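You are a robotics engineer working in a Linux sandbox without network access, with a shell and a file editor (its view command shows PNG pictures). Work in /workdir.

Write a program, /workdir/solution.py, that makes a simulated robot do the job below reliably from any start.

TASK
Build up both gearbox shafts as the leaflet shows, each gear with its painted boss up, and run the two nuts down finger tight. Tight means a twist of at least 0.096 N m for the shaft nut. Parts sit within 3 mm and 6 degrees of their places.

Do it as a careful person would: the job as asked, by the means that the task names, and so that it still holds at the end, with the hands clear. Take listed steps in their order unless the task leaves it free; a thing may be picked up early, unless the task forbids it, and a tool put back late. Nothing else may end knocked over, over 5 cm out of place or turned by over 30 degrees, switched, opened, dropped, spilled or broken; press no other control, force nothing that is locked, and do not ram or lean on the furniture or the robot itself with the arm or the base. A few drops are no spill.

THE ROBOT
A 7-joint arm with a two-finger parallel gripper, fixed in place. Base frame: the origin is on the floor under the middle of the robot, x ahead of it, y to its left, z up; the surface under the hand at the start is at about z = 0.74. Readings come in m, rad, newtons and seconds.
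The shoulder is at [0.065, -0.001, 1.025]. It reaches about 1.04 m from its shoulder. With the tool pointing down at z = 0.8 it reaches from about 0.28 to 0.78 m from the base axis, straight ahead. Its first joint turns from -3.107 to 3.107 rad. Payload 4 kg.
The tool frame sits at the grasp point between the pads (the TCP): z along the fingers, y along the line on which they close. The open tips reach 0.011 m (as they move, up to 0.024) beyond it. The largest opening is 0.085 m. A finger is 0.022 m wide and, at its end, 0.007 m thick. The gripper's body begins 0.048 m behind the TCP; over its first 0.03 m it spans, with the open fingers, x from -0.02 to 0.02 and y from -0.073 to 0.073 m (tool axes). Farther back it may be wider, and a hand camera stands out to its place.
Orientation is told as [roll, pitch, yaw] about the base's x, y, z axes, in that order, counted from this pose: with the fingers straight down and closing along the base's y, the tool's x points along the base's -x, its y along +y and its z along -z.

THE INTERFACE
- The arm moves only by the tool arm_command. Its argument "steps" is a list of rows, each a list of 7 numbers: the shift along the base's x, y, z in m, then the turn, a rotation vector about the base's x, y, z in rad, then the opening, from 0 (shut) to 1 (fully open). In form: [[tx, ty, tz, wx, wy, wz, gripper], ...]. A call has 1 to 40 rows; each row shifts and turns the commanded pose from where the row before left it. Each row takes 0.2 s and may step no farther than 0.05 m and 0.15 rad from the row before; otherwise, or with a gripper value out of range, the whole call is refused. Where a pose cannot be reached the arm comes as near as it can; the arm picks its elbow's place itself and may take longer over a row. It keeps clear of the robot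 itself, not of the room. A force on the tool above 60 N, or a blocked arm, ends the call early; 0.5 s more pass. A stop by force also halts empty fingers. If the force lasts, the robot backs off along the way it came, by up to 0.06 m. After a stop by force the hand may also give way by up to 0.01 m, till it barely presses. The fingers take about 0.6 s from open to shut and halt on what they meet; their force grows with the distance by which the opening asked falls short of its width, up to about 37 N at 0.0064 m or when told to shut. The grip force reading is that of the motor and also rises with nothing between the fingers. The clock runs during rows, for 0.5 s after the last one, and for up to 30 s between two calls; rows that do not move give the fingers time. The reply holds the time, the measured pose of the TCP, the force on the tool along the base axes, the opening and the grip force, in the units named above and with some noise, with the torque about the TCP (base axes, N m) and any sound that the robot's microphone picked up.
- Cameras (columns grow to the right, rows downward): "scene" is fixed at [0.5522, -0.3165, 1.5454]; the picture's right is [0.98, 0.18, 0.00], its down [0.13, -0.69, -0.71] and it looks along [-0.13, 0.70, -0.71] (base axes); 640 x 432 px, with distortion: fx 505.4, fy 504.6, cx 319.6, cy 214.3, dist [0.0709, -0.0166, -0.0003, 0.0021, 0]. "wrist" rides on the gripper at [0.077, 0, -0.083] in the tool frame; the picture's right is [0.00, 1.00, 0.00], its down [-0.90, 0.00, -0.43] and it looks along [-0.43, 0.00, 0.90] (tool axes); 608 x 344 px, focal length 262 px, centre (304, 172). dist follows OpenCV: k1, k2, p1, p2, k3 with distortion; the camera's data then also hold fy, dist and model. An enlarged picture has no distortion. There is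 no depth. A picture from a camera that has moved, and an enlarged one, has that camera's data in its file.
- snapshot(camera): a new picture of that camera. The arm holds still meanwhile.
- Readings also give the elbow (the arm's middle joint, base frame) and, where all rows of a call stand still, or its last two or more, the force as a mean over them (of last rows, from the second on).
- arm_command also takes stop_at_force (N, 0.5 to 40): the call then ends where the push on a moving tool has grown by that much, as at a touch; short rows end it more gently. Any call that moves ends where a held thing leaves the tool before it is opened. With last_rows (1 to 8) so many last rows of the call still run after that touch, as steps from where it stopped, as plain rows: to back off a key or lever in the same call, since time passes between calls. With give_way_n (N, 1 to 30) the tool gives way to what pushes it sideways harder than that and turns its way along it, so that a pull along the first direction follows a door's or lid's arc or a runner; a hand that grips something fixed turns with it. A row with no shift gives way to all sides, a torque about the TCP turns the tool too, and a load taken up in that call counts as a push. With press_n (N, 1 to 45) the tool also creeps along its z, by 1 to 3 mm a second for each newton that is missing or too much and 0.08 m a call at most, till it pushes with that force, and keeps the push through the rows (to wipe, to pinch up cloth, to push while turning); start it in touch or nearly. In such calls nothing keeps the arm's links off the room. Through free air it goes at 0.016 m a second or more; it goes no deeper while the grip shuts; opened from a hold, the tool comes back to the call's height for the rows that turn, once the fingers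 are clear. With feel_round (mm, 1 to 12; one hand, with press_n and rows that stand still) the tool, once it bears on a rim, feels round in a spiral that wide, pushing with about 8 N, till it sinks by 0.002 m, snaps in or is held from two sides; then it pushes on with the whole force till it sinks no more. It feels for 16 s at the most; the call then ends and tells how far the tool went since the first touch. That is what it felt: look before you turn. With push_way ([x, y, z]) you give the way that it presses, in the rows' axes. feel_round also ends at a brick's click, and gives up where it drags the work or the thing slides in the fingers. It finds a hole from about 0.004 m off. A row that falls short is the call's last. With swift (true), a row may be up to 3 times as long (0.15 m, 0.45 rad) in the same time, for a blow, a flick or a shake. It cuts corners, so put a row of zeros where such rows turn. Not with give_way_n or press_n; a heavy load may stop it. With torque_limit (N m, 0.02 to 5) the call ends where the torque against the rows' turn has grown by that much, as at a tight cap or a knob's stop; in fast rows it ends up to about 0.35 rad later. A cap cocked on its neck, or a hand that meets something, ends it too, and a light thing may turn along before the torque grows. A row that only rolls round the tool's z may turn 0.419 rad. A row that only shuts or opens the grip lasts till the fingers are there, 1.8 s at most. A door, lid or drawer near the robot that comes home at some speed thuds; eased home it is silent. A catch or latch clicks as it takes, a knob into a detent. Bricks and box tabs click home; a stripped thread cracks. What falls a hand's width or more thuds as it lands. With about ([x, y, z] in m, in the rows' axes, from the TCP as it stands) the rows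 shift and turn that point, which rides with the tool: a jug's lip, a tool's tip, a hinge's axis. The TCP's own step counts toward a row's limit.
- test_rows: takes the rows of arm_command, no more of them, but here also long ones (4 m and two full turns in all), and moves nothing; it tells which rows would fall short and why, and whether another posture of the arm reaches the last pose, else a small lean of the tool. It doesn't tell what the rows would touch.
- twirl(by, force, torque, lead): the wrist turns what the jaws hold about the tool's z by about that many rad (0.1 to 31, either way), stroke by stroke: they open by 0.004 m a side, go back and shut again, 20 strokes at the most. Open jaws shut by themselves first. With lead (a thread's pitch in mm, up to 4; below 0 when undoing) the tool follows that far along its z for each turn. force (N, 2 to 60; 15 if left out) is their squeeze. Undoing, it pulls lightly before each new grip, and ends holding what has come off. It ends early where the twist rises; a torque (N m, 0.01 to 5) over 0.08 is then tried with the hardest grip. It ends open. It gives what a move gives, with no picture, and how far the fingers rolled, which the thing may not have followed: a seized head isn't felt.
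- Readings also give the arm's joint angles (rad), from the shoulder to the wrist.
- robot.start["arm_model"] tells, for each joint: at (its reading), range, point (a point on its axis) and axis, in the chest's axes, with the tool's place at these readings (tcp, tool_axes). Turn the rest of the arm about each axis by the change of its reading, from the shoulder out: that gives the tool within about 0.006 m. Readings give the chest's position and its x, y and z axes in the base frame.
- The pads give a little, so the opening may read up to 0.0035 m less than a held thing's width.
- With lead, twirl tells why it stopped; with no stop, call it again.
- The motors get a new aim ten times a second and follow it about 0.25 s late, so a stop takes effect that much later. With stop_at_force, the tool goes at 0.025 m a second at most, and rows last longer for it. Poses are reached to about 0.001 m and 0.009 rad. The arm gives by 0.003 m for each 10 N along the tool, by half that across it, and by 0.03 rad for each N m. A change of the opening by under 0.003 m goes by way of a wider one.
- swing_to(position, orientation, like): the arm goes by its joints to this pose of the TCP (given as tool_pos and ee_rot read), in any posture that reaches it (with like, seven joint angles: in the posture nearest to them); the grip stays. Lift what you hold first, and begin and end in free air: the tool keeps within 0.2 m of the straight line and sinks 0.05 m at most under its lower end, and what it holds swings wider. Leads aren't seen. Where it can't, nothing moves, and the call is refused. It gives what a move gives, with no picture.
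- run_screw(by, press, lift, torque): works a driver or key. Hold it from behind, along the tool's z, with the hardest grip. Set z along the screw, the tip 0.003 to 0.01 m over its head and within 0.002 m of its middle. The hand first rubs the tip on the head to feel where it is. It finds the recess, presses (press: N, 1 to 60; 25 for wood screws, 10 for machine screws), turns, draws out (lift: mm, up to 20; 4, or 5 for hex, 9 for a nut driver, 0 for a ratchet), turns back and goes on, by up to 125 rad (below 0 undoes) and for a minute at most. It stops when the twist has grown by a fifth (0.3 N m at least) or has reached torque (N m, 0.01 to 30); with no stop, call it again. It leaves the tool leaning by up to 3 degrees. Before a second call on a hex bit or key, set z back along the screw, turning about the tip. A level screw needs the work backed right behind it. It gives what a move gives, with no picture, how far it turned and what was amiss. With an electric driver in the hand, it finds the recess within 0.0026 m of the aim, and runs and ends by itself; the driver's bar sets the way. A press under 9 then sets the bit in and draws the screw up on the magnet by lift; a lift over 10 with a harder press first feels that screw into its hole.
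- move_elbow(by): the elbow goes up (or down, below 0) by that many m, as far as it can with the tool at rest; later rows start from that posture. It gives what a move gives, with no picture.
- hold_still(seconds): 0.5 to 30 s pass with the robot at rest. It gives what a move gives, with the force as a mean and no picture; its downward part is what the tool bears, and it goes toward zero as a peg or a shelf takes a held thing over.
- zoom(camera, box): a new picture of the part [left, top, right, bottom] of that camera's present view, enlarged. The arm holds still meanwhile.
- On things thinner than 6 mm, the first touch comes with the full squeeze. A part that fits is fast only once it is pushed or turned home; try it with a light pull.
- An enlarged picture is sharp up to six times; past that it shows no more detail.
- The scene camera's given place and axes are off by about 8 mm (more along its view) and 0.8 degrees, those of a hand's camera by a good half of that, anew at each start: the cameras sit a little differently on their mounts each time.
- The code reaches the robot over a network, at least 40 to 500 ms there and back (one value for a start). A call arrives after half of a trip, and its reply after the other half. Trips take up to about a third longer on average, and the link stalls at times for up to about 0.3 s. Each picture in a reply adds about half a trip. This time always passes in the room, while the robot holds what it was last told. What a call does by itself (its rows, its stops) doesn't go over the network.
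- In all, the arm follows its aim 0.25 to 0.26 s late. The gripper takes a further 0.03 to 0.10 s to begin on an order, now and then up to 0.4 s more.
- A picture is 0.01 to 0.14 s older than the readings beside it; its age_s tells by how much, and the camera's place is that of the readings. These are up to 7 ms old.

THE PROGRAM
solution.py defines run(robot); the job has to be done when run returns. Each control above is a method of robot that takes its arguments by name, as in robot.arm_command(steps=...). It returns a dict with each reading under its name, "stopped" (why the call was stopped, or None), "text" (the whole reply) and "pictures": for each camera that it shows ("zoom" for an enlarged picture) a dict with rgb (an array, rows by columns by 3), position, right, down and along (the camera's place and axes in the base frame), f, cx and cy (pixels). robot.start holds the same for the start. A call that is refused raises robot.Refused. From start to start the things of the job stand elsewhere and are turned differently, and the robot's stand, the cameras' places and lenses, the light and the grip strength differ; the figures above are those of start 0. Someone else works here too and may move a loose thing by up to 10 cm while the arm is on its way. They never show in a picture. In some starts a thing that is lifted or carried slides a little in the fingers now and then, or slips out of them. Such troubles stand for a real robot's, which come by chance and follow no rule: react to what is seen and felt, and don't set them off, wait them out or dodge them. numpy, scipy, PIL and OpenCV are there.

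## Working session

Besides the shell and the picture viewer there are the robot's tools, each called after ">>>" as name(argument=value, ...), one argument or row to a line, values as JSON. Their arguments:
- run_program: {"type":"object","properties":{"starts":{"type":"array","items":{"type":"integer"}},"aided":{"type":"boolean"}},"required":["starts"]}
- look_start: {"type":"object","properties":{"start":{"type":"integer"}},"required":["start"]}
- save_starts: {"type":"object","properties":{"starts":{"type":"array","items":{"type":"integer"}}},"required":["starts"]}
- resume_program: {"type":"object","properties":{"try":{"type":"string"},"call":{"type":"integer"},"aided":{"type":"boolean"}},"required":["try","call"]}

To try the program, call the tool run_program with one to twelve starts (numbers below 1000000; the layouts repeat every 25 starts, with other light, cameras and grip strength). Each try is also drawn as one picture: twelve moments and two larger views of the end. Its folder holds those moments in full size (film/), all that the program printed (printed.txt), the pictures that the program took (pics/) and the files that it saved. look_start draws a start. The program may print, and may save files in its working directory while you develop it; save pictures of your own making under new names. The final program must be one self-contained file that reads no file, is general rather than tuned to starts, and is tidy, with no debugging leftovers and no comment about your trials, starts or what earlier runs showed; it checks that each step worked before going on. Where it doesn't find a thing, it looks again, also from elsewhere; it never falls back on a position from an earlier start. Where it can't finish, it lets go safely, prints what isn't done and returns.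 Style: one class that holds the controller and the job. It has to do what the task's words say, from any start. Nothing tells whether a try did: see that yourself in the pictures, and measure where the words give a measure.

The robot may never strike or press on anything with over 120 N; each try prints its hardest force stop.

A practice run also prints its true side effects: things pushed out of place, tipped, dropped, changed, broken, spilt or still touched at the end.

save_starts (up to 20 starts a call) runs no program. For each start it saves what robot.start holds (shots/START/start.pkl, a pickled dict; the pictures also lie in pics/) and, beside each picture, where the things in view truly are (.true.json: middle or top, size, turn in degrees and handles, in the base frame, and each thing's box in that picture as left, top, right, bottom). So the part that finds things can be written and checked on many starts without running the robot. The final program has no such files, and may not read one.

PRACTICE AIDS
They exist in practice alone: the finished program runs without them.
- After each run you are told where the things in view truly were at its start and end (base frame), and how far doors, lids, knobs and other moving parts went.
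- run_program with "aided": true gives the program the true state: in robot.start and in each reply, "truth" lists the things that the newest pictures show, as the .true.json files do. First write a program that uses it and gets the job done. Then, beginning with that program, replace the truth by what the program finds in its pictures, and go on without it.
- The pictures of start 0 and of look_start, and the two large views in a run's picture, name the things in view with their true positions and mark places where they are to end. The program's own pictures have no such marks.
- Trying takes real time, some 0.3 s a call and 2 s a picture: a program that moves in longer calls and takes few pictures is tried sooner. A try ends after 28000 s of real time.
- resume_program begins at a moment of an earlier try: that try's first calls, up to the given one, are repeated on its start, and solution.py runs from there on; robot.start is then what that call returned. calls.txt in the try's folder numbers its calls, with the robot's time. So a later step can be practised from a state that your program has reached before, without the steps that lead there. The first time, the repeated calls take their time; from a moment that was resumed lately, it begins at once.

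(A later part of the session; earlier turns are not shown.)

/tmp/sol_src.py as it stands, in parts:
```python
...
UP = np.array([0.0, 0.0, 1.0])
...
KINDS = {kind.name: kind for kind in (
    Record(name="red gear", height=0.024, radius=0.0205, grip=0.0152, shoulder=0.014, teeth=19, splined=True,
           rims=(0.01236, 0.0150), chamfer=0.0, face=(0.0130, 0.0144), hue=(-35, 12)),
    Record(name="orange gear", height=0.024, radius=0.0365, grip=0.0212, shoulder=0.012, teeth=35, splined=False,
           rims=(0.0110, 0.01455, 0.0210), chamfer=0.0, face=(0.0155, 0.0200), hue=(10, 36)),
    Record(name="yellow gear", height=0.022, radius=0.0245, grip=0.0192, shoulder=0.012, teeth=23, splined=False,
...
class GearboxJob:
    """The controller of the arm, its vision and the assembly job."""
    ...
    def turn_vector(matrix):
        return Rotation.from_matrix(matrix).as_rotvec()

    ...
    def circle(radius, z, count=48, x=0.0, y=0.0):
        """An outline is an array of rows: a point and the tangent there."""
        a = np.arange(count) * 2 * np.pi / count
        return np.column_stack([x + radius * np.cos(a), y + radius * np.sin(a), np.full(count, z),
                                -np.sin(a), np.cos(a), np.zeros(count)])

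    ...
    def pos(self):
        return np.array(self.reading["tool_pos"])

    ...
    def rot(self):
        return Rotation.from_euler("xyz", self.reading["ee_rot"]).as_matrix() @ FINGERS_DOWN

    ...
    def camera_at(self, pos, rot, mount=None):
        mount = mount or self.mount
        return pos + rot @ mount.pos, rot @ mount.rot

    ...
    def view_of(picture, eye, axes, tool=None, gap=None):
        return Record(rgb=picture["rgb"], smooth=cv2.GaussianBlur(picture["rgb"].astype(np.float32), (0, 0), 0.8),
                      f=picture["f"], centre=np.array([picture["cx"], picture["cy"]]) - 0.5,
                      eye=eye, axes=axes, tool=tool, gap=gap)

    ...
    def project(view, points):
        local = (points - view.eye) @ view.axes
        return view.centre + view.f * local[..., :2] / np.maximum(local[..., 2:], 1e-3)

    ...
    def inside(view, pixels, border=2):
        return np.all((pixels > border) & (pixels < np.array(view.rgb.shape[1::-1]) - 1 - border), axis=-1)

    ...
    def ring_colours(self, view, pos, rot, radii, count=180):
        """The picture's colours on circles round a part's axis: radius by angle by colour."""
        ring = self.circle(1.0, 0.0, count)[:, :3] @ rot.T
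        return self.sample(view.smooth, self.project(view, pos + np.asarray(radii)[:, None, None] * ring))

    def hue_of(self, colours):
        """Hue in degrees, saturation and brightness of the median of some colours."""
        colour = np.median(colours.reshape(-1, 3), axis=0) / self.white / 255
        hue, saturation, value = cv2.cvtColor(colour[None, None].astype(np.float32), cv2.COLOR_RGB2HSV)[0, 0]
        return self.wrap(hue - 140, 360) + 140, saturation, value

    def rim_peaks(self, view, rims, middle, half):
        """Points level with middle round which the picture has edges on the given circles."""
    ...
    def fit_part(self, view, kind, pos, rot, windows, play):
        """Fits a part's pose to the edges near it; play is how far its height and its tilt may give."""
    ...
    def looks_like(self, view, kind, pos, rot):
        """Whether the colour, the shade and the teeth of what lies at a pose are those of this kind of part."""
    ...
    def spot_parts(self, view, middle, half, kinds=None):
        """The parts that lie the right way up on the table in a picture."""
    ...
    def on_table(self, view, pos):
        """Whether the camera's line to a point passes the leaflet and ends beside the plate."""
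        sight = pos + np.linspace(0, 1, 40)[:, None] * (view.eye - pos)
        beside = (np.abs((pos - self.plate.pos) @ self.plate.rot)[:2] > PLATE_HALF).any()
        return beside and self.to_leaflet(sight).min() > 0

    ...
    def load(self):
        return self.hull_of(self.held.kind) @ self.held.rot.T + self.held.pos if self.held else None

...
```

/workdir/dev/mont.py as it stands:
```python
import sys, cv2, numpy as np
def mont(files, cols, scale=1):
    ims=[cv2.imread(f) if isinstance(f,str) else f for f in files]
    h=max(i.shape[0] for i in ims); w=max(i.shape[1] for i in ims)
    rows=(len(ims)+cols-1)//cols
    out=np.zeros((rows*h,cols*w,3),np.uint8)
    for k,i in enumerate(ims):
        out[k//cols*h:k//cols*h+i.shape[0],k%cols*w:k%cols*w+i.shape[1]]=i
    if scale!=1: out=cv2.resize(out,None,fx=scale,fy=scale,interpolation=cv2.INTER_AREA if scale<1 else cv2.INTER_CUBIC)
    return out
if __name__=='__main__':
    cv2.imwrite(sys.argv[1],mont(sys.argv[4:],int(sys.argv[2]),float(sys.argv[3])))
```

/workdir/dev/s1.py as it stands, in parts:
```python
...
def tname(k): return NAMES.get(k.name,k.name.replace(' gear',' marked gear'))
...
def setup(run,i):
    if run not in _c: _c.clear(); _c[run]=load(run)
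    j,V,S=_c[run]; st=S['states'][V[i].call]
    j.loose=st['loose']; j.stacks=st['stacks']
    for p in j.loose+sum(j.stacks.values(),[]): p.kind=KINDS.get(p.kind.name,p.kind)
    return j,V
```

```bash
cd /workdir && cat dev/off.py dev/s8.py dev/s1.py dev/s7.py dev/s9.py dev/showlog.py dev/ed.py; ls runs | tail -40
```

```text
import sys,pickle,glob,types,cv2,numpy as np
src=''.join(open(f).read() for f in sorted(glob.glob('/workdir/src/[0-8]*.py')))
exec(compile(src,'/tmp/sol_src.py','exec')); open('/tmp/sol_src.py','w').write(src)
sys.path.insert(0,'/workdir/dev')
from mont import mont
def load(run):
    run=sorted(glob.glob(f'/workdir/runs/{run}*'),key=len)[0]
    S=pickle.load(open(run+'/state.pkl','rb')); L=pickle.load(open(run+'/log.pkl','rb'))
    j=GearboxJob(types.SimpleNamespace(start=S['start']))
    j.mount=Record(**S['mount'])
    if S['plate']: j.plate=Record(**S['plate']); j.table=j.plate.pos[2]
    for k,v in S.get('extra',{}).items(): setattr(j,k,v)
    V=[]
    for l in L:
        v=j.view_of(l['pic'],*j.camera_at(*l['tool']),l['tool'],l['gap']); v.tag=l['tag']; v.point=l['point']; v.truth=l['truth']; v.held=l.get('held'); v.call=l.get('call'); V.append(v)
    return j,V,S
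def draw(j,v,pts,im=None,col=(0,0,255),r=1):
    if im is None: im=v.rgb[...,::-1].copy()
    for u in j.project(v,pts[:,:3]):
        if abs(u).max()<5000: cv2.circle(im,(int(u[0]*16),int(u[1]*16)),int(r*16),col,-1,cv2.LINE_AA,4)
    return im
exec(open('/workdir/dev/s1.py').read())
def dbg(self,*a): self.msg=a
GearboxJob.debug=dbg
out=[]
for run,i,k,t in cases():
    k=KINDS[k.name]; j,V=setup(run,i); p=j.odd_spot(V[i-1],k,V[i-1].point,.22)
    out.append(f"{k.name[:6]} {j.msg[2]:.2f}/{np.linalg.norm(p[:2]-t['centre'][:2])*1000 if p is not None else -1:.0f}")
print(', '.join(out))
for run,i,k in (('020_start54',132,'nut'),('020_start56',42,'sleeve'),('020_start56',72,'sleeve'),('020_start56',127,'bearing'),('020_start55',170,'nut')):
    j,V=setup(run,i); k=KINDS[k]; j.loose=[p for p in j.loose if p.kind is not k or run[-2:]=='55']; j.odd_spot(V[i],k,V[i].point,.33); print(j.msg)
F=[]
for run in ('018_start8','018_start9','018_start10','018_start11','016_start28','016_start31','016_start32','020_start57'):
    j,V,S=load(run)
    for i,v in enumerate(V):
        if v.point is not None and 300<v.f<460 and v.eye[2]>1.0 and v.tag and v.held is None and v.point[2]<.78:
            j,V_=setup(run,i); j.note_parts(v,v.point,.22)
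            j.odd_spot(v,NUT,v.point,.22); F.append((j.msg[2],run,i,j.on_plate(*j.msg[3])))
F.sort(key=lambda f:-f[0]); print(len(F),[round(f[0],2) for f in F[:40]])
ims=[]
for s,run,i,p in F[:12]:
    j,V=setup(run,i); im=draw(j,V[i],j.circle(.03,0,40)[:,:3]+p); cv2.putText(im,f"{run} {i} {s:.2f}",(4,20),0,0.7,(0,255,255),2); ims.append(im)
cv2.imwrite('/workdir/dev/m.png',mont(ims,4,0.75))
j,V=setup('020_start56',42); v=V[42]; k=KINDS['sleeve']
for s,p in j.rim_peaks(v,k.rims,np.array([*v.point[:2],j.table+k.height-k.chamfer]),.22):
    print(s,p,j.hue_of(j.ring_colours(v,p,np.eye(3),np.linspace(*k.face,3))),j.hue_of(j.ring_colours(v,p,np.eye(3),k.radius+np.array([.008,.012]))),j.white)
exec(open('/workdir/dev/off.py').read())
import time
np.set_printoptions(suppress=True,linewidth=200,precision=3)
NAMES={'sleeve':'black spacer sleeve','bearing':'sealed bearing','thrust ring':'bronze thrust ring','nut':'shaft nut'}
def tname(k): return NAMES.get(k.name,k.name.replace(' gear',' marked gear'))
def cases(runs=('019_start26','019_start34','019_start35','019_start53')):
    for run in runs:
        j,V,S=load(run); i=0
        while i<len(V)-2:
            if V[i].tag.startswith('stray') and V[i+2].tag==V[i].tag:
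                k=KINDS[V[i].tag[6:]]; p=V[i].point
                T=[t for v in V[i:i+3] for t in v.truth if t['name']==tname(k) and np.linalg.norm(np.array(t['centre'][:2])-p[:2])<.015 and t['centre'][2]>.7]
                if T: yield run,i,k,T[-1]
                i+=3
            else: i+=1
_c={}
def setup(run,i):
    if run not in _c: _c.clear(); _c[run]=load(run)
    j,V,S=_c[run]; st=S['states'][V[i].call]
    j.loose=st['loose']; j.stacks=st['stacks']
    for p in j.loose+sum(j.stacks.values(),[]): p.kind=KINDS.get(p.kind.name,p.kind)
    return j,V
exec(open('/workdir/dev/s1.py').read())
def dbg(self,*a): self.msg=a
GearboxJob.debug=dbg
import os
if not os.path.exists('/tmp/nogrip.pkl'):
    out=[]
    for run,i,k in (('020_start55',-3,'nut'),('020_start56',-3,'bearing'),('019_start26',76,'bearing'),('019_start53',59,'thrust ring')):
        j,V,S=load(run); i%=len(V); j,V=setup(run,i)
        out.append((run,i,j.any_pose(V[i:i+3],KINDS[k],V[i].point)))
    pickle.dump(out,open('/tmp/nogrip.pkl','wb'))
for run,i,part in pickle.load(open('/tmp/nogrip.pkl','rb')):
    j,V=setup(run,i); k=part.kind=KINDS[part.kind.name]; posts=j.posts()
    print(run,k.name,(part.pos-j.plate.pos)@j.plate.rot,part.rot[:,2]@j.plate.rot)
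    for m in (.012,.006):
        G=sorted(((j.clearance(pos,rot,2*k.radius+m,posts),me,pos,rot) for me,pos,rot,back in j.stray_grips(part) if j.in_reach(pos,rot)),key=lambda g:-g[0])
        print(m,len(G),[(round(c*1000,1),round(me,2),j.comfortable(p,r)) for c,me,p,r in G[:6]], (j.plate.rot.T@G[0][3]).T[1:].round(2).tolist())
exec(open('/workdir/dev/s1.py').read())
import glob,collections
D=[]
for run in sorted(glob.glob('/workdir/runs/01[6789]_*')+glob.glob('/workdir/runs/020_*')):
    run=run.split('/')[-1]; j,V,S=load(run)
    for i,v in enumerate(V):
        if v.point is None or not(290<v.f<460 and v.eye[2]>1.0 and v.held is None and v.point[2]<.78 and i>12) or not v.truth: continue
        for t in v.truth:
            for k in KINDS.values():
                if t['name']==tname(k) and t['tilt']==0 and abs(t['centre'][2]-.74-k.height/2)<.002:
                    p=np.array(t['centre'])+UP*k.height/2; rim=j.circle(max(k.radius,.028)+.004,0,12)[:,:3]+p; px=j.project(v,rim)
                    fing=j.project(v,v.tool[0]+v.tool[1]@[.013,0,j.fingertip(v.gap)])[1]
                    if j.inside(v,px).all() and px[:,1].max()<fing and (np.abs((p-j.plate.pos)@j.plate.rot)[:2]>[.2,.12]).any():
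                        pk=j.rim_peaks(v,k.rims,p-UP*k.chamfer,.04); pk=[q for q in pk if np.linalg.norm(q[1]-p)<.004]
                        if not pk: D.append((run,i,k.name,0,None,None,None)); continue
                        s,q=max(pk,key=lambda q:q[0]); q=q+UP*k.chamfer
                        D.append((run,i,k.name,s,j.ring_colours(v,q,np.eye(3),np.linspace(*k.face,3)),j.white,j.looks_like(v,k,q,np.eye(3))))
pickle.dump(D,open('/tmp/cols.pkl','wb'))
for k in KINDS.values():
    R=[d for d in D if d[2]==k.name]; G=[d for d in R if d[3]]
    H=[]
    for d in G: j.white=d[5]; H.append(j.hue_of(d[4]))
    H=np.array(H)
    print(k.name,len(R),'nopeak',len(R)-len(G),'minscore %.2f'%min(d[3] for d in G),'unlike',sum(not d[6] for d in G),'hue',H[:,0].min().round(),H[:,0].max().round(),k.hue,'sat',np.percentile(H[:,1],[0,2,10,90,100]).round(2))
    for d,h in zip(G,H):
        if not d[6]: print('    ',d[0],d[1],h.round(2),np.median(d[4].reshape(-1,3),0).round(),d[5].round(2))
    print('    nopeak',[(d[0],d[1]) for d in R if not d[3]][:8])
import sys,pickle,cv2,numpy as np
sys.path.insert(0,'/workdir/dev')
from mont import mont
L=pickle.load(open(sys.argv[1]+'/log.pkl','rb'))
idx=eval(sys.argv[2]); cols=int(sys.argv[3]); sc=float(sys.argv[4]) if len(sys.argv)>4 else 1
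ims=[]
for i in idx:
    im=cv2.cvtColor(L[i]['pic']['rgb'],cv2.COLOR_RGB2BGR)
    cv2.putText(im,f"{i} {L[i]['tag']} f={L[i]['pic']['f']:.0f}",(4,14),0,0.5,(0,255,255),1)
    ims.append(im)
cv2.imwrite('/workdir/dev/m.png',mont(ims,cols,sc))
def sub(p,a,b,n=1):
    s=open(p).read(); assert s.count(a)>=1,(p,a); open(p,'w').write(s.replace(a,b) if n==0 else s.replace(a,b,n))
def between(p,a,b,new):
    s=open(p).read(); i=s.index(a); k=s.index(b,i) if b else len(s); open(p,'w').write(s[:i]+new+s[k:])
006_start1
007_start105
007_start111
007_start131
007_start27
007_start33
007_start53
007_start59
007_start7
007_start79
007_start85
008_start3
009_start3
010_start3
011_start3
012_start3
013_start25
013_start26
014_start50
014_start51
015_start50
016_start28
016_start29
016_start30
016_start31
016_start32
016_start52
017_start52
018_start10
018_start11
018_start8
018_start9
019_start26
019_start34
019_start35
019_start53
020_start54
020_start55
020_start56
020_start57
```

```bash
cd /workdir && time python3 dev/s8.py 2>&1 | cut -c1-900
```

```text
yellow 1.67/1, green  0.73/2, thrust 2.30/3, purple 1.86/3, bearin 2.32/3, bearin 2.41/2, nut 0.10/-1, nut 1.39/2, red ge 1.30/2, orange 1.77/2, sleeve 1.33/1, sleeve 1.22/0, yellow 1.19/3, green  2.10/1, thrust 2.32/3, blue g 1.62/2, purple 1.89/3, bearin 2.41/2, bearin 2.18/3, nut 1.42/2, nut 0.53/110, red ge 1.22/3, orange 2.12/4, sleeve 1.04/2, yellow 1.49/5, green  2.06/4, thrust 1.90/1, blue g 1.56/4, purple 1.87/1, bearin 2.31/1, bearin 2.46/2, red ge 1.43/2, orange 1.80/4, sleeve 0.97/2, sleeve 1.08/1, yellow 1.56/1, green  1.35/5, thrust 2.20/5, blue g 1.47/4, purple 1.88/4, bearin 1.52/6
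('odd', 'nut', np.float32(0.83), array([-0.084, -0.068,  0.   ]))
('odd', 'sleeve', np.float32(0.81), array([-0.066, -0.188,  0.   ]))
('odd', 'sleeve', np.float32(0.82), array([0.351, 0.21 , 0.   ]))
('odd', 'bearing', np.float32(1.28), array([0.066, 0.245, 0.   ]))
('odd', 'nut', np.float32(1.55), array([-0.115,  0.005,  0.   ]))
123 [np.float32(2.14), np.float32(2.09), np.float32(2.01), np.float32(1.73), np.float32(1.63), np.float32(1.54), np.float32(1.46), np.float32(1.38), np.float32(0.49), np.float32(0.37), np.float32(0.35), np.float32(0.33), np.float32(0.33), np.float32(0.31), np.float32(0.31), np.float32(0.3), np.float32(0.26), np.float32(0.26), np.float32(0.26), np.float32(0.26), np.float32(0.25), np.float32(0.25), np.float32(0.24), np.float32(0.24), np.float32(0.24), np.float32(0.24), np.float32(0.24), np.float32(0.24), np.float32(0.23), np.float32(0.23), np.float32(0.22), np.float32(0.22), np.float32(0.21), np.float32(0.2), np.float32(0.2), np.float32(0.2), np.float32(0.19), np.float32(0.18), np.float32(0.18), np.float32(0.17)]
0.778479 [0.373 0.291 0.755] (np.float32(222.5037), np.float32(0.07942794), np.float32(0.9177078)) (np.float32(29.29129), np.float32(0.165133), np.float32(0.550566)) [1.053 1.004 0.944]
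0.7222922 [0.272 0.292 0.755] (np.float32(44.32946), np.float32(0.34118527), np.float32(0.5336188)) (np.float32(37.204178), np.float32(0.19938567), np.float32(0.55746204)) [1.053 1.004 0.944]
0.8025129 [0.216 0.326 0.755] (np.float32(35.846222), np.float32(0.23908734), np.float32(0.17804658)) (np.float32(37.681854), np.float32(0.19316186), np.float32(0.53907233)) [1.053 1.004 0.944]
0.76084757 [0.29  0.37  0.755] (np.float32(221.83197), np.float32(0.0833943), np.float32(0.9215286)) (np.float32(222.75293), np.float32(0.113806054), np.float32(0.7398249)) [1.053 1.004 0.944]
real	1m55.768s
user	1m47.989s
sys	0m7.407s
```

View /workdir/start0/pics/000_scene.png

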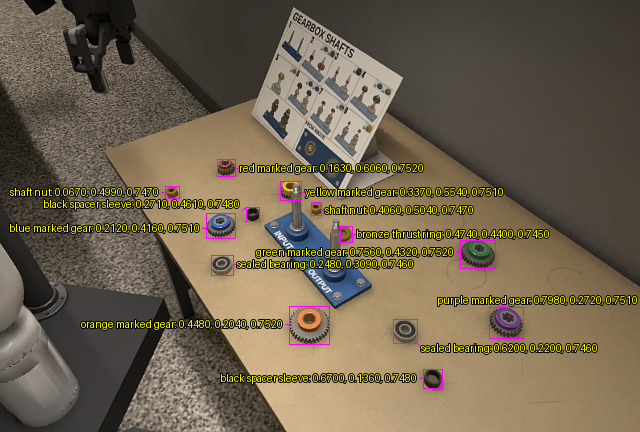

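View /workdir/dev/m.png

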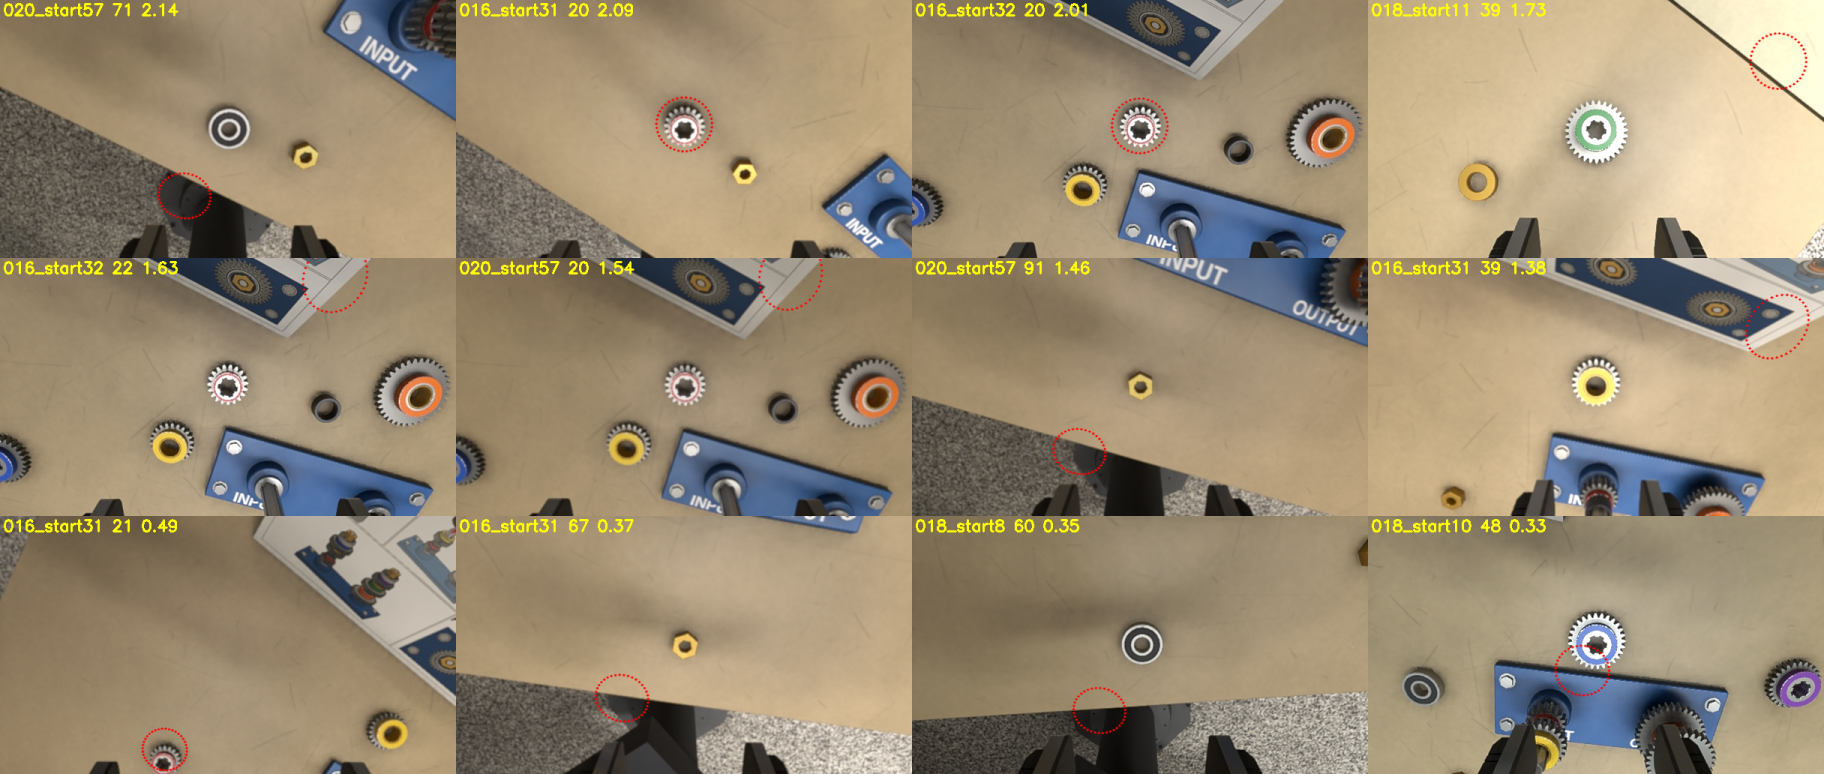

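```bash
cd /workdir && cat > dev/s10.py <<'E'
exec(open('/workdir/dev/s1.py').read())
GearboxJob.debug=lambda *a:None
k=KINDS['red gear']
for run,i in (('016_start31',20),('016_start32',20),('016_start31',21)):
    j,V=setup(run,i); v=V[i]
    for kk in KINDS.values():
      for s,p in j.rim_peaks(v,kk.rims,np.array([*v.point[:2],j.table+kk.height-kk.chamfer]),.22):
        T=[t for t in v.truth if t['name']==tname(k)][0]
        if np.linalg.norm(p[:2]-T['centre'][:2])<.012:
            p=p+UP*kk.chamfer
            print(run,i,kk.name,round(s,2),j.looks_like(v,kk,p,np.eye(3)),j.on_table(v,p),np.round(j.hue_of(j.ring_colours(v,p,np.eye(3),np.linspace(*kk.face,3))),2),j.fit_part(v,kk,p,np.eye(3),(0.001, 0.0006), (1e-5, 1e-4))[2])
    print([p.kind.name for p in j.spot_parts(v,v.point,.22)], v.f, np.linalg.norm(v.eye-v.point))
j,V=setup('018_start11',39); v=V[39]
for u in ((500,2),(606,160)):
    d=v.axes@np.r_[(np.array(u)-v.centre)/v.f,1]; p=v.eye+d*(j.table-v.eye[2])/d[2]; print((p-j.plate.pos)@j.plate.rot)
print((j.leaflet.pos-j.plate.pos)@j.plate.rot, j.turn_vector(j.leaflet.rot@j.plate.rot.T))
import json
for f in sorted(glob.glob('/workdir/shots/*/pics/*scene*.true.json'))[:3]: print(f, str(json.load(open(f)))[:300])
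E
python3 dev/s10.py; ls shots; cat dev/lay.py | head -30
```

```text
016_start31 20 red gear 0.69 True True [-10.91   0.17   0.78] 0.5855855855855856
016_start31 20 sleeve 0.76 False True [290.68   0.05   0.86] 0.4896551724137931
016_start31 20 nut 0.78 False True [223.85   0.07   0.73] 0.37349397590361444
['nut'] 407.6 0.31106249393042096
016_start32 20 red gear 0.67 True True [-10.27   0.19   0.79] 0.5919282511210763
016_start32 20 sleeve 0.7 False True [-30.49   0.08   0.86] 0.5782312925170068
016_start32 20 nut 0.69 False True [223.76   0.05   0.63] 0.4251497005988024
['yellow gear', 'sleeve'] 407.6 0.3109040987913004
016_start31 21 red gear 0.72 True True [-3.38  0.24  0.59] 0.5990783410138248
016_start31 21 sleeve 0.73 False True [-9.89  0.16  0.7 ] 0.4423076923076923
016_start31 21 nut 0.75 False True [269.98   0.02   0.54] 0.4722222222222222
['yellow gear'] 425.0 0.39970169623019514
[ 0.648 -0.025  0.   ]
[ 0.6   -0.171  0.   ]
[-0.235  0.205  0.   ] [0.    0.    0.012]
/workdir/shots/0/pics/000_scene.true.json {'time_s': 0.0, 'things': [{'name': 'red marked gear', 'centre': [0.163, 0.606, 0.752], 'size': [0.041, 0.041, 0.024], 'yaw': 116.0, 'tilt': 0, 'foot_top_z': [0.74, 0.764], 'box': [217, 159, 235, 176]}, {'name': 'black spacer sleeve', 'centre': [0.271, 0.461, 0.748], 'size': [0.028, 0.028, 0.016], '
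/workdir/shots/1/pics/000_scene.true.json {'time_s': 0.0, 'things': [{'name': 'red marked gear', 'centre': [0.227, 0.552, 0.752], 'size': [0.041, 0.041, 0.024], 'yaw': 128.0, 'tilt': 0, 'foot_top_z': [0.74, 0.764], 'box': [254, 287, 271, 306]}, {'name': 'black spacer sleeve', 'centre': [0.07, 0.679, 0.748], 'size': [0.028, 0.028, 0.016], 'y
/workdir/shots/10/pics/000_scene.true.json {'time_s': 0.0, 'things': [{'name': 'red marked gear', 'centre': [0.637, 0.47, 0.752], 'size': [0.041, 0.041, 0.024], 'yaw': -8.0, 'tilt': 0, 'foot_top_z': [0.74, 0.764], 'box': [237, 325, 260, 348]}, {'name': 'black spacer sleeve', 'centre': [0.489, 0.447, 0.748], 'size': [0.028, 0.028, 0.016], 'ya
0
1
10
11
2
3
4
5
6
7
8
9
import sys,pickle,json,cv2
sys.path.insert(0,'/workdir/dev')
from base import *
from mont import mont
ims=[]
for s in range(12):
    d=pickle.load(open(f'shots/{s}/start.pkl','rb'))
    T={}
    for c in ('scene','wrist'):
        for th in json.load(open(f'/workdir/shots/{s}/pics/000_{c}.true.json'))['things']: T[tuple(th['centre'])]=th
    P=np.array(list(T)); sz=np.array([max(t['size'][:2])/2 for t in T.values()])
    r=np.hypot(P[:,0]-0.06,P[:,1]); D=np.linalg.norm(P[:,None,:2]-P[None,:,:2],axis=2)-sz[:,None]-sz[None]+np.eye(len(P))
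    print(s,'r',r.min().round(3),np.sort(r)[-3:].round(3),'az',np.arctan2(P[:,1],P[:,0]-.06).min().round(2),np.arctan2(P[:,1],P[:,0]-.06).max().round(2),'gap',D.min().round(3),P[:,2].min(), max(t['tilt'] for t in T.values()))
    pic=d['pictures']['scene']
    X,Y=np.meshgrid(np.arange(-0.2,1.1,0.0025),np.arange(1.0,-0.4,-0.0025))
    Q=np.stack([X,Y,np.full_like(X,0.745)],-1)-pic['position']
    z=Q@pic['along']; x=Q@pic['right']/z; y=Q@pic['down']/z; r2=x*x+y*y; k=pic['dist']; f=1+k[0]*r2+k[1]*r2*r2
    u=pic['cx']+pic['f']*x*f; v=pic['cy']+pic['fy']*y*f; u[(r2>1.5)|(z<0)]=-5
    im=cv2.remap(pic['rgb'][...,::-1].copy(),u.astype('f4'),v.astype('f4'),cv2.INTER_LINEAR)
    for p in P: cv2.circle(im,(int((p[0]+0.2)/0.0025),int((1-p[1])/0.0025)),2,(255,0,255),-1)
    cv2.circle(im,(int(0.26/0.0025),400),int(0.73/0.0025),(0,255,0),1)
    ims.append(im)
cv2.imwrite('dev/m.png',mont(ims,4,0.9))
```

```bash
cd /workdir && nproc && free -g | head -2 && cat > dev/s11.py <<'E'
exec(open('/workdir/dev/s1.py').read())
import glob,copy
D=[]
for run in sorted(glob.glob('/workdir/runs/01[6789]_*')+glob.glob('/workdir/runs/020_*')):
    run=run.split('/')[-1]; j,V,S=load(run)
    st0={k:v for k,v in S['start'].items()}
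    views=[]
    for i,v in enumerate(V):
        if v.point is None or not(290<v.f<460 and v.eye[2]>1.0 and v.held is None and v.point[2]<.78 and i>12) or not v.truth: continue
        st=S['states'][v.call]
        views.append(dict(i=i,pic=dict(rgb=v.rgb,f=v.f,cx=v.centre[0]+.5,cy=v.centre[1]+.5),tool=v.tool,gap=v.gap,point=v.point,truth=v.truth,tag=v.tag,loose=st['loose'],stacks=st['stacks']))
    D.append(dict(run=run,start=st0,mount=S['mount'],plate=S['plate'],extra=S['extra'],views=views))
    print(run,len(views))
pickle.dump(D,open('/tmp/over.pkl','wb'))
E
python3 dev/s11.py | tr '\n' ' '
cat > dev/ov.py <<'E'
exec(open('/workdir/dev/s1.py').read())
import copy,multiprocessing as mp
cv2.setNumThreads(1)
def dbg(self,*a): self.msg=a
GearboxJob.debug=dbg
D=pickle.load(open('/tmp/over.pkl','rb'))
def get(r,n):
    d=D[r]; l=d['views'][n]
    j=GearboxJob(types.SimpleNamespace(start=d['start'])); j.mount=Record(**d['mount']); j.plate=Record(**d['plate']); j.table=j.plate.pos[2]
    for k,v in d['extra'].items(): setattr(j,k,v)
    j.loose=copy.deepcopy(l['loose']); j.stacks=copy.deepcopy(l['stacks'])
    for p in j.loose+sum(j.stacks.values(),[]): p.kind=KINDS[p.kind.name]
    v=j.view_of(l['pic'],*j.camera_at(*l['tool']),l['tool'],l['gap']); v.tag=l['tag']; v.point=l['point']; v.truth=l['truth']; v.name=f"{d['run']} {l['i']}"
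    v.half=.33 if np.linalg.norm(v.eye-v.point)>.38 else .22
    return j,v
ALL=[(r,n) for r,d in enumerate(D) for n in range(len(d['views']))]
def pmap(f,items=None):
    with mp.Pool(mp.cpu_count()) as p: return p.starmap(f,items or ALL,chunksize=4)
E
```

```text
2
               total        used        free      shared  buff/cache   available
Mem:               3           0           2           0           0           3
016_start28 21 016_start29 352 016_start30 21 016_start31 22 016_start32 22 016_start52 19 017_start52 24 018_start10 19 018_start11 18 018_start8 21 018_start9 18 019_start26 31 019_start34 31 019_start35 30 019_start53 30 020_start54 37 020_start55 38 020_start56 89 020_start57 28 
```

```bash
cd /workdir && sed -i 's/^ALL=.*/ALL=[(r,n) for r,d in enumerate(D) for n in range(min(45,len(d["views"])))]/' dev/ov.py && cat > dev/s12.py <<'E'
exec(open('/workdir/dev/ov.py').read())
def f(r,n):
    j,v=get(r,n); out=[]
    for k in KINDS.values():
        for s,p in j.rim_peaks(v,k.rims,np.array([*v.point[:2],j.table+k.height-k.chamfer]),v.half):
            p=p+UP*k.chamfer
            rim=j.circle(max(k.radius,.028),0,12)[:,:3]+p
            if not(j.inside(v,j.project(v,rim)).all() and j.on_table(v,p)): continue
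            near=min(v.truth,key=lambda t:np.linalg.norm(p[:2]-t['centre'][:2])); d=np.linalg.norm(p[:2]-near['centre'][:2])
            true=near['name']==tname(k) and d<.004 and near['tilt'] in((0,) if k.teeth else (0,180)) and abs(near['centre'][2]-.74-k.height/2)<.002
            h=j.hue_of(j.ring_colours(v,p,np.eye(3),np.linspace(*k.face,3)))
            loose=(h[1]<.35) if k.hue is None else (h[1]>.03 and k.hue[0]-10<h[0]<k.hue[1]+10)
            if not(true or loose): continue
            hc=j.has_colour; j.has_colour=lambda *a:True; ll=j.looks_like(v,k,p,np.eye(3)); j.has_colour=hc
            if not(true or ll): continue
            fit=j.fit_part(v,k,p,np.eye(3),(0.001, 0.0006), (1e-5, 1e-4))[2]
            out.append(dict(r=r,n=n,name=v.name,kind=k.name,score=float(s),fit=fit,h=np.array(h),ll=ll,true=true,near=near['name'],tilt=near['tilt'],d=d,p=p,half=v.half))
    return out
R=sum(pmap(f),[]); pickle.dump(R,open('/tmp/cands.pkl','wb')); print(len(R))
E
time python3 dev/s12.py
```

```text
multiprocessing.pool.RemoteTraceback: 
"""
Traceback (most recent call last):
  File "/workdir/dev/s12.py", line 3, in f
    j,v=get(r,n); out=[]
        ~~~^^^^^
  File "<string>", line 12, in get
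KeyError: 'dropped'
"""

The above exception was the direct cause of the following exception:

Traceback (most recent call last):
  File "/workdir/dev/s12.py", line 19, in <module>
    R=sum(pmap(f),[]); pickle.dump(R,open('/tmp/cands.pkl','wb')); print(len(R))
          ~~~~^^^
  File "<string>", line 18, in pmap
KeyError: 'dropped'

real	4m1.118s
user	7m24.850s
sys	0m30.851s
```

```bash
cd /workdir && sed -i 's/p.kind=KINDS\[p.kind.name\]/p.kind=KINDS.get(p.kind.name,p.kind)/' dev/ov.py && time python3 dev/s12.py && cat > dev/s13.py <<'E'
import pickle,numpy as np,collections
np.set_printoptions(suppress=True,linewidth=200,precision=2)
R=pickle.load(open('/tmp/cands.pkl','rb'))
for k in dict.fromkeys(r['kind'] for r in R):
    T=[r for r in R if r['kind']==k and r['true']]; F=[r for r in R if r['kind']==k and not r['true']]
    print(k,len(T),'sum',np.percentile([r['score']+r['fit'] for r in T],[0,1,5,20,50]),'notll',sum(not r['ll'] for r in T),'hue',np.percentile([r['h'][0] for r in T],[0,100]),'sat',np.percentile([r['h'][1] for r in T],[0,1,99,100]))
    C=collections.defaultdict(list)
    for r in F: C[r['near'][:14],r['tilt']>3,r['d']<.01].append(r)
    for key,L in C.items(): 
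        S=np.array([r['score']+r['fit'] for r in L])
        if S.max()>1.1: print('      F',key,len(L),np.sort(S)[::-1][:4],'hue',np.percentile([r['h'][0] for r in L],[0,100]).round(),'sat',np.percentile([r['h'][1] for r in L],[0,100]))
E
python3 dev/s13.py
```

```text
2139
yellow gear 90 sum [1.38 1.39 1.43 1.53 1.74] notll 0 hue [45.83 61.5 ] sat [0.44 0.46 0.74 0.77]
      F ('yellow marked ', True, np.True_) 4 [1.58 1.34 1.29 1.19] hue [48. 51.] sat [0.62 0.75]
      F ('black spacer s', False, np.True_) 1 [1.12] hue [51. 51.] sat [0.06 0.06]
      F ('black spacer s', True, np.True_) 1 [1.3] hue [34. 34.] sat [0.14 0.14]
sleeve 133 sum [1.36 1.42 1.56 1.67 1.72] notll 0 hue [-34.96 313.  ] sat [0.01 0.01 0.13 0.17]
      F ('sealed bearing', False, np.True_) 178 [1.54 1.5  1.49 1.47] hue [216. 248.] sat [0.03 0.13]
      F ('shaft nut', False, np.True_) 7 [1.29 1.23 1.22 1.22] hue [38. 47.] sat [0.3  0.35]
      F ('orange marked ', False, np.True_) 3 [1.62 1.54 1.37] hue [51. 56.] sat [0.09 0.21]
      F ('black spacer s', False, np.False_) 5 [1.22 1.1  1.05 0.95] hue [36. 46.] sat [0.15 0.2 ]
      F ('black spacer s', False, np.True_) 2 [1.41 1.35] hue [31. 37.] sat [0.18 0.24]
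      F ('black spacer s', True, np.False_) 1 [1.11] hue [24. 24.] sat [0.14 0.14]
      F ('sealed bearing', True, np.True_) 16 [1.39 1.34 1.33 1.33] hue [221. 232.] sat [0.03 0.12]
      F ('bronze thrust ', False, np.False_) 1 [1.19] hue [31. 31.] sat [0.26 0.26]
thrust ring 85 sum [1.42 1.53 1.61 1.7  1.84] notll 0 hue [40.17 71.83] sat [0.1  0.15 0.58 0.58]
      F ('black spacer s', False, np.True_) 52 [1.18 1.11 1.11 1.11] hue [22. 50.] sat [0.04 0.2 ]
      F ('orange marked ', False, np.True_) 40 [1.42 1.41 1.4  1.39] hue [20. 36.] sat [0.25 0.56]
      F ('orange marked ', False, np.False_) 10 [1.39 1.37 1.36 1.35] hue [21. 26.] sat [0.56 0.6 ]
      F ('shaft nut', True, np.False_) 1 [1.56] hue [42. 42.] sat [0.57 0.57]
      F ('black spacer s', False, np.False_) 2 [1.61 1.55] hue [42. 43.] sat [0.52 0.56]
      F ('yellow marked ', False, np.True_) 1 [1.78] hue [49. 49.] sat [0.67 0.67]
      F ('black spacer s', True, np.True_) 2 [1.16 0.98] hue [23. 36.] sat [0.06 0.17]
      F ('yellow marked ', True, np.False_) 1 [1.11] hue [49. 49.] sat [0.75 0.75]
      F ('orange marked ', True, np.False_) 5 [1.36 1.34 1.33 1.31] hue [24. 25.] sat [0.64 0.67]
      F ('orange marked ', True, np.True_) 1 [1.15] hue [21. 21.] sat [0.61 0.61]
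      F ('bronze thrust ', False, np.True_) 2 [1.85 1.85] hue [41. 42.] sat [0.55 0.55]
      F ('shaft nut', True, np.True_) 1 [1.22] hue [42. 42.] sat [0.56 0.56]
bearing 186 sum [1.48 1.58 1.78 1.88 1.93] notll 0 hue [220.13 238.74] sat [0.04 0.04 0.13 0.13]
      F ('black spacer s', False, np.True_) 107 [1.2  1.16 1.16 1.15] hue [-34. 284.] sat [0.01 0.22]
      F ('shaft nut', False, np.True_) 60 [1.13 1.11 1.08 1.06] hue [36. 43.] sat [0.18 0.35]
      F ('sealed bearing', True, np.True_) 7 [1.53 1.5  1.49 1.43] hue [218. 239.] sat [0.04 0.12]
nut 248 sum [1.42 1.47 1.61 1.74 1.8 ] notll 0 hue [40.21 75.13] sat [0.13 0.18 0.6  0.61]
      F ('yellow marked ', False, np.True_) 79 [1.3  1.27 1.25 1.22] hue [32. 50.] sat [0.24 0.81]
      F ('black spacer s', False, np.True_) 108 [1.44 1.4  1.36 1.35] hue [20. 50.] sat [0.04 0.23]
      F ('orange marked ', False, np.True_) 63 [1.35 1.35 1.31 1.3 ] hue [22. 48.] sat [0.13 0.74]
      F ('bronze thrust ', False, np.True_) 73 [1.25 1.18 1.18 1.17] hue [34. 58.] sat [0.21 0.49]
      F ('shaft nut', True, np.True_) 4 [1.5  0.97 0.92 0.87] hue [36. 49.] sat [0.19 0.57]
      F ('black spacer s', False, np.False_) 2 [1.34 1.17] hue [45. 48.] sat [0.32 0.4 ]
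      F ('yellow marked ', True, np.True_) 3 [1.1  0.98 0.91] hue [35. 45.] sat [0.33 0.69]
      F ('green marked g', True, np.False_) 1 [1.13] hue [102. 102.] sat [0.09 0.09]
      F ('black spacer s', True, np.True_) 4 [1.36 1.33 1.3  1.3 ] hue [29. 36.] sat [0.08 0.12]
blue gear 91 sum [1.22 1.42 1.78 1.83 1.88] notll 0 hue [222.77 228.49] sat [0.38 0.39 0.65 0.65]
      F ('blue marked ge', True, np.True_) 3 [1.71 1.6  1.34] hue [223. 226.] sat [0.55 0.69]
red gear 73 sum [1.26 1.27 1.3  1.55 1.72] notll 0 hue [-18.24   5.43] sat [0.12 0.13 0.49 0.5 ]
      F ('red marked gea', True, np.True_) 3 [1.36 1.35 1.34] hue [2. 3.] sat [0.37 0.58]
orange gear 68 sum [1.81 1.82 1.85 1.89 1.92] notll 0 hue [14.18 25.8 ] sat [0.34 0.35 0.67 0.68]
      F ('orange marked ', True, np.True_) 6 [1.56 1.38 1.38 1.35] hue [24. 27.] sat [0.71 0.79]
green gear 59 sum [1.79 1.8  1.82 1.87 1.9 ] notll 0 hue [131.4  143.35] sat [0.23 0.26 0.51 0.52]
purple gear 89 sum [1.5  1.6  1.71 1.75 1.82] notll 0 hue [262.25 272.33] sat [0.29 0.29 0.53 0.54]
real	5m37.507s
user	9m53.241s
sys	0m41.969s
```

```bash
cd /workdir && cat > dev/s14.py <<'E'
import pickle,numpy as np,collections
np.set_printoptions(suppress=True,linewidth=200,precision=3)
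R=pickle.load(open('/tmp/cands.pkl','rb'))
for k in dict.fromkeys(r['kind'] for r in R):
    T=[r for r in R if r['kind']==k and r['true']]
    print(k,'chroma',np.percentile([r['h'][1]*r['h'][2] for r in T],[0,1,5,95,99,100]),'value',np.percentile([r['h'][2] for r in T],[0,5,95,100]))
    if k in('sleeve','bearing','nut','thrust ring'):
        C=collections.defaultdict(list)
        for r in R:
            if r['kind']==k and not r['true'] and r['score']+r['fit']>1.2: C[r['near'][:14],r['tilt']>3,r['d']<.01].append(r)
        for key,L in C.items(): print('      F',key,len(L),np.percentile([r['h'][1]*r['h'][2] for r in L],[0,50,100]),L[0]['name'])
E
python3 dev/s14.py
```

```text
yellow gear chroma [0.318 0.32  0.342 0.589 0.642 0.649] value [0.604 0.653 0.917 0.971]
sleeve chroma [0.003 0.004 0.005 0.03  0.032 0.04 ] value [0.209 0.248 0.468 0.565]
      F ('sealed bearing', False, np.True_) 172 [0.008 0.019 0.04 ] 016_start28 14
      F ('shaft nut', False, np.True_) 4 [0.171 0.181 0.226] 018_start11 73
      F ('orange marked ', False, np.True_) 3 [0.075 0.114 0.15 ] 019_start26 27
      F ('black spacer s', False, np.True_) 2 [0.035 0.038 0.042] 019_start34 37
      F ('sealed bearing', True, np.True_) 14 [0.013 0.019 0.03 ] 019_start34 75
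      F ('black spacer s', False, np.False_) 1 [0.048 0.048 0.048] 020_start54 15
thrust ring chroma [0.089 0.143 0.194 0.448 0.463 0.469] value [0.514 0.606 0.959 0.975]
      F ('orange marked ', False, np.True_) 21 [0.225 0.326 0.443] 016_start28 17
      F ('orange marked ', False, np.False_) 10 [0.427 0.461 0.503] 016_start29 24
      F ('shaft nut', True, np.False_) 1 [0.393 0.393 0.393] 016_start29 95
      F ('black spacer s', False, np.False_) 2 [0.349 0.406 0.463] 016_start29 96
      F ('yellow marked ', False, np.True_) 1 [0.525 0.525 0.525] 016_start31 21
      F ('orange marked ', True, np.False_) 4 [0.483 0.521 0.539] 019_start53 28
      F ('bronze thrust ', False, np.True_) 2 [0.371 0.395 0.419] 019_start53 82
      F ('shaft nut', True, np.True_) 1 [0.459 0.459 0.459] 020_start54 129
bearing chroma [0.01  0.01  0.012 0.032 0.037 0.04 ] value [0.164 0.192 0.326 0.376]
      F ('sealed bearing', True, np.True_) 6 [0.009 0.022 0.024] 019_start34 81
      F ('black spacer s', False, np.True_) 1 [0.023 0.023 0.023] 020_start56 16
nut chroma [0.123 0.173 0.211 0.464 0.485 0.504] value [0.494 0.582 0.973 0.986]
      F ('black spacer s', False, np.True_) 37 [0.007 0.023 0.05 ] 016_start28 14
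      F ('yellow marked ', False, np.True_) 5 [0.14  0.151 0.243] 016_start28 15
      F ('orange marked ', False, np.True_) 13 [0.053 0.122 0.144] 016_start29 28
      F ('black spacer s', False, np.False_) 1 [0.202 0.202 0.202] 016_start29 96
      F ('bronze thrust ', False, np.True_) 1 [0.137 0.137 0.137] 019_start53 56
      F ('black spacer s', True, np.True_) 4 [0.023 0.026 0.032] 020_start54 57
      F ('shaft nut', True, np.True_) 1 [0.099 0.099 0.099] 020_start54 129
blue gear chroma [0.258 0.281 0.293 0.496 0.514 0.543] value [0.59  0.622 0.875 0.92 ]
red gear chroma [0.102 0.109 0.134 0.31  0.317 0.323] value [0.504 0.554 0.81  0.878]
orange gear chroma [0.293 0.3   0.31  0.559 0.586 0.593] value [0.7   0.739 0.936 0.948]
green gear chroma [0.147 0.151 0.164 0.273 0.29  0.3  ] value [0.373 0.428 0.736 0.768]
purple gear chroma [0.186 0.194 0.221 0.357 0.4   0.436] value [0.569 0.613 0.825 0.92 ]
```

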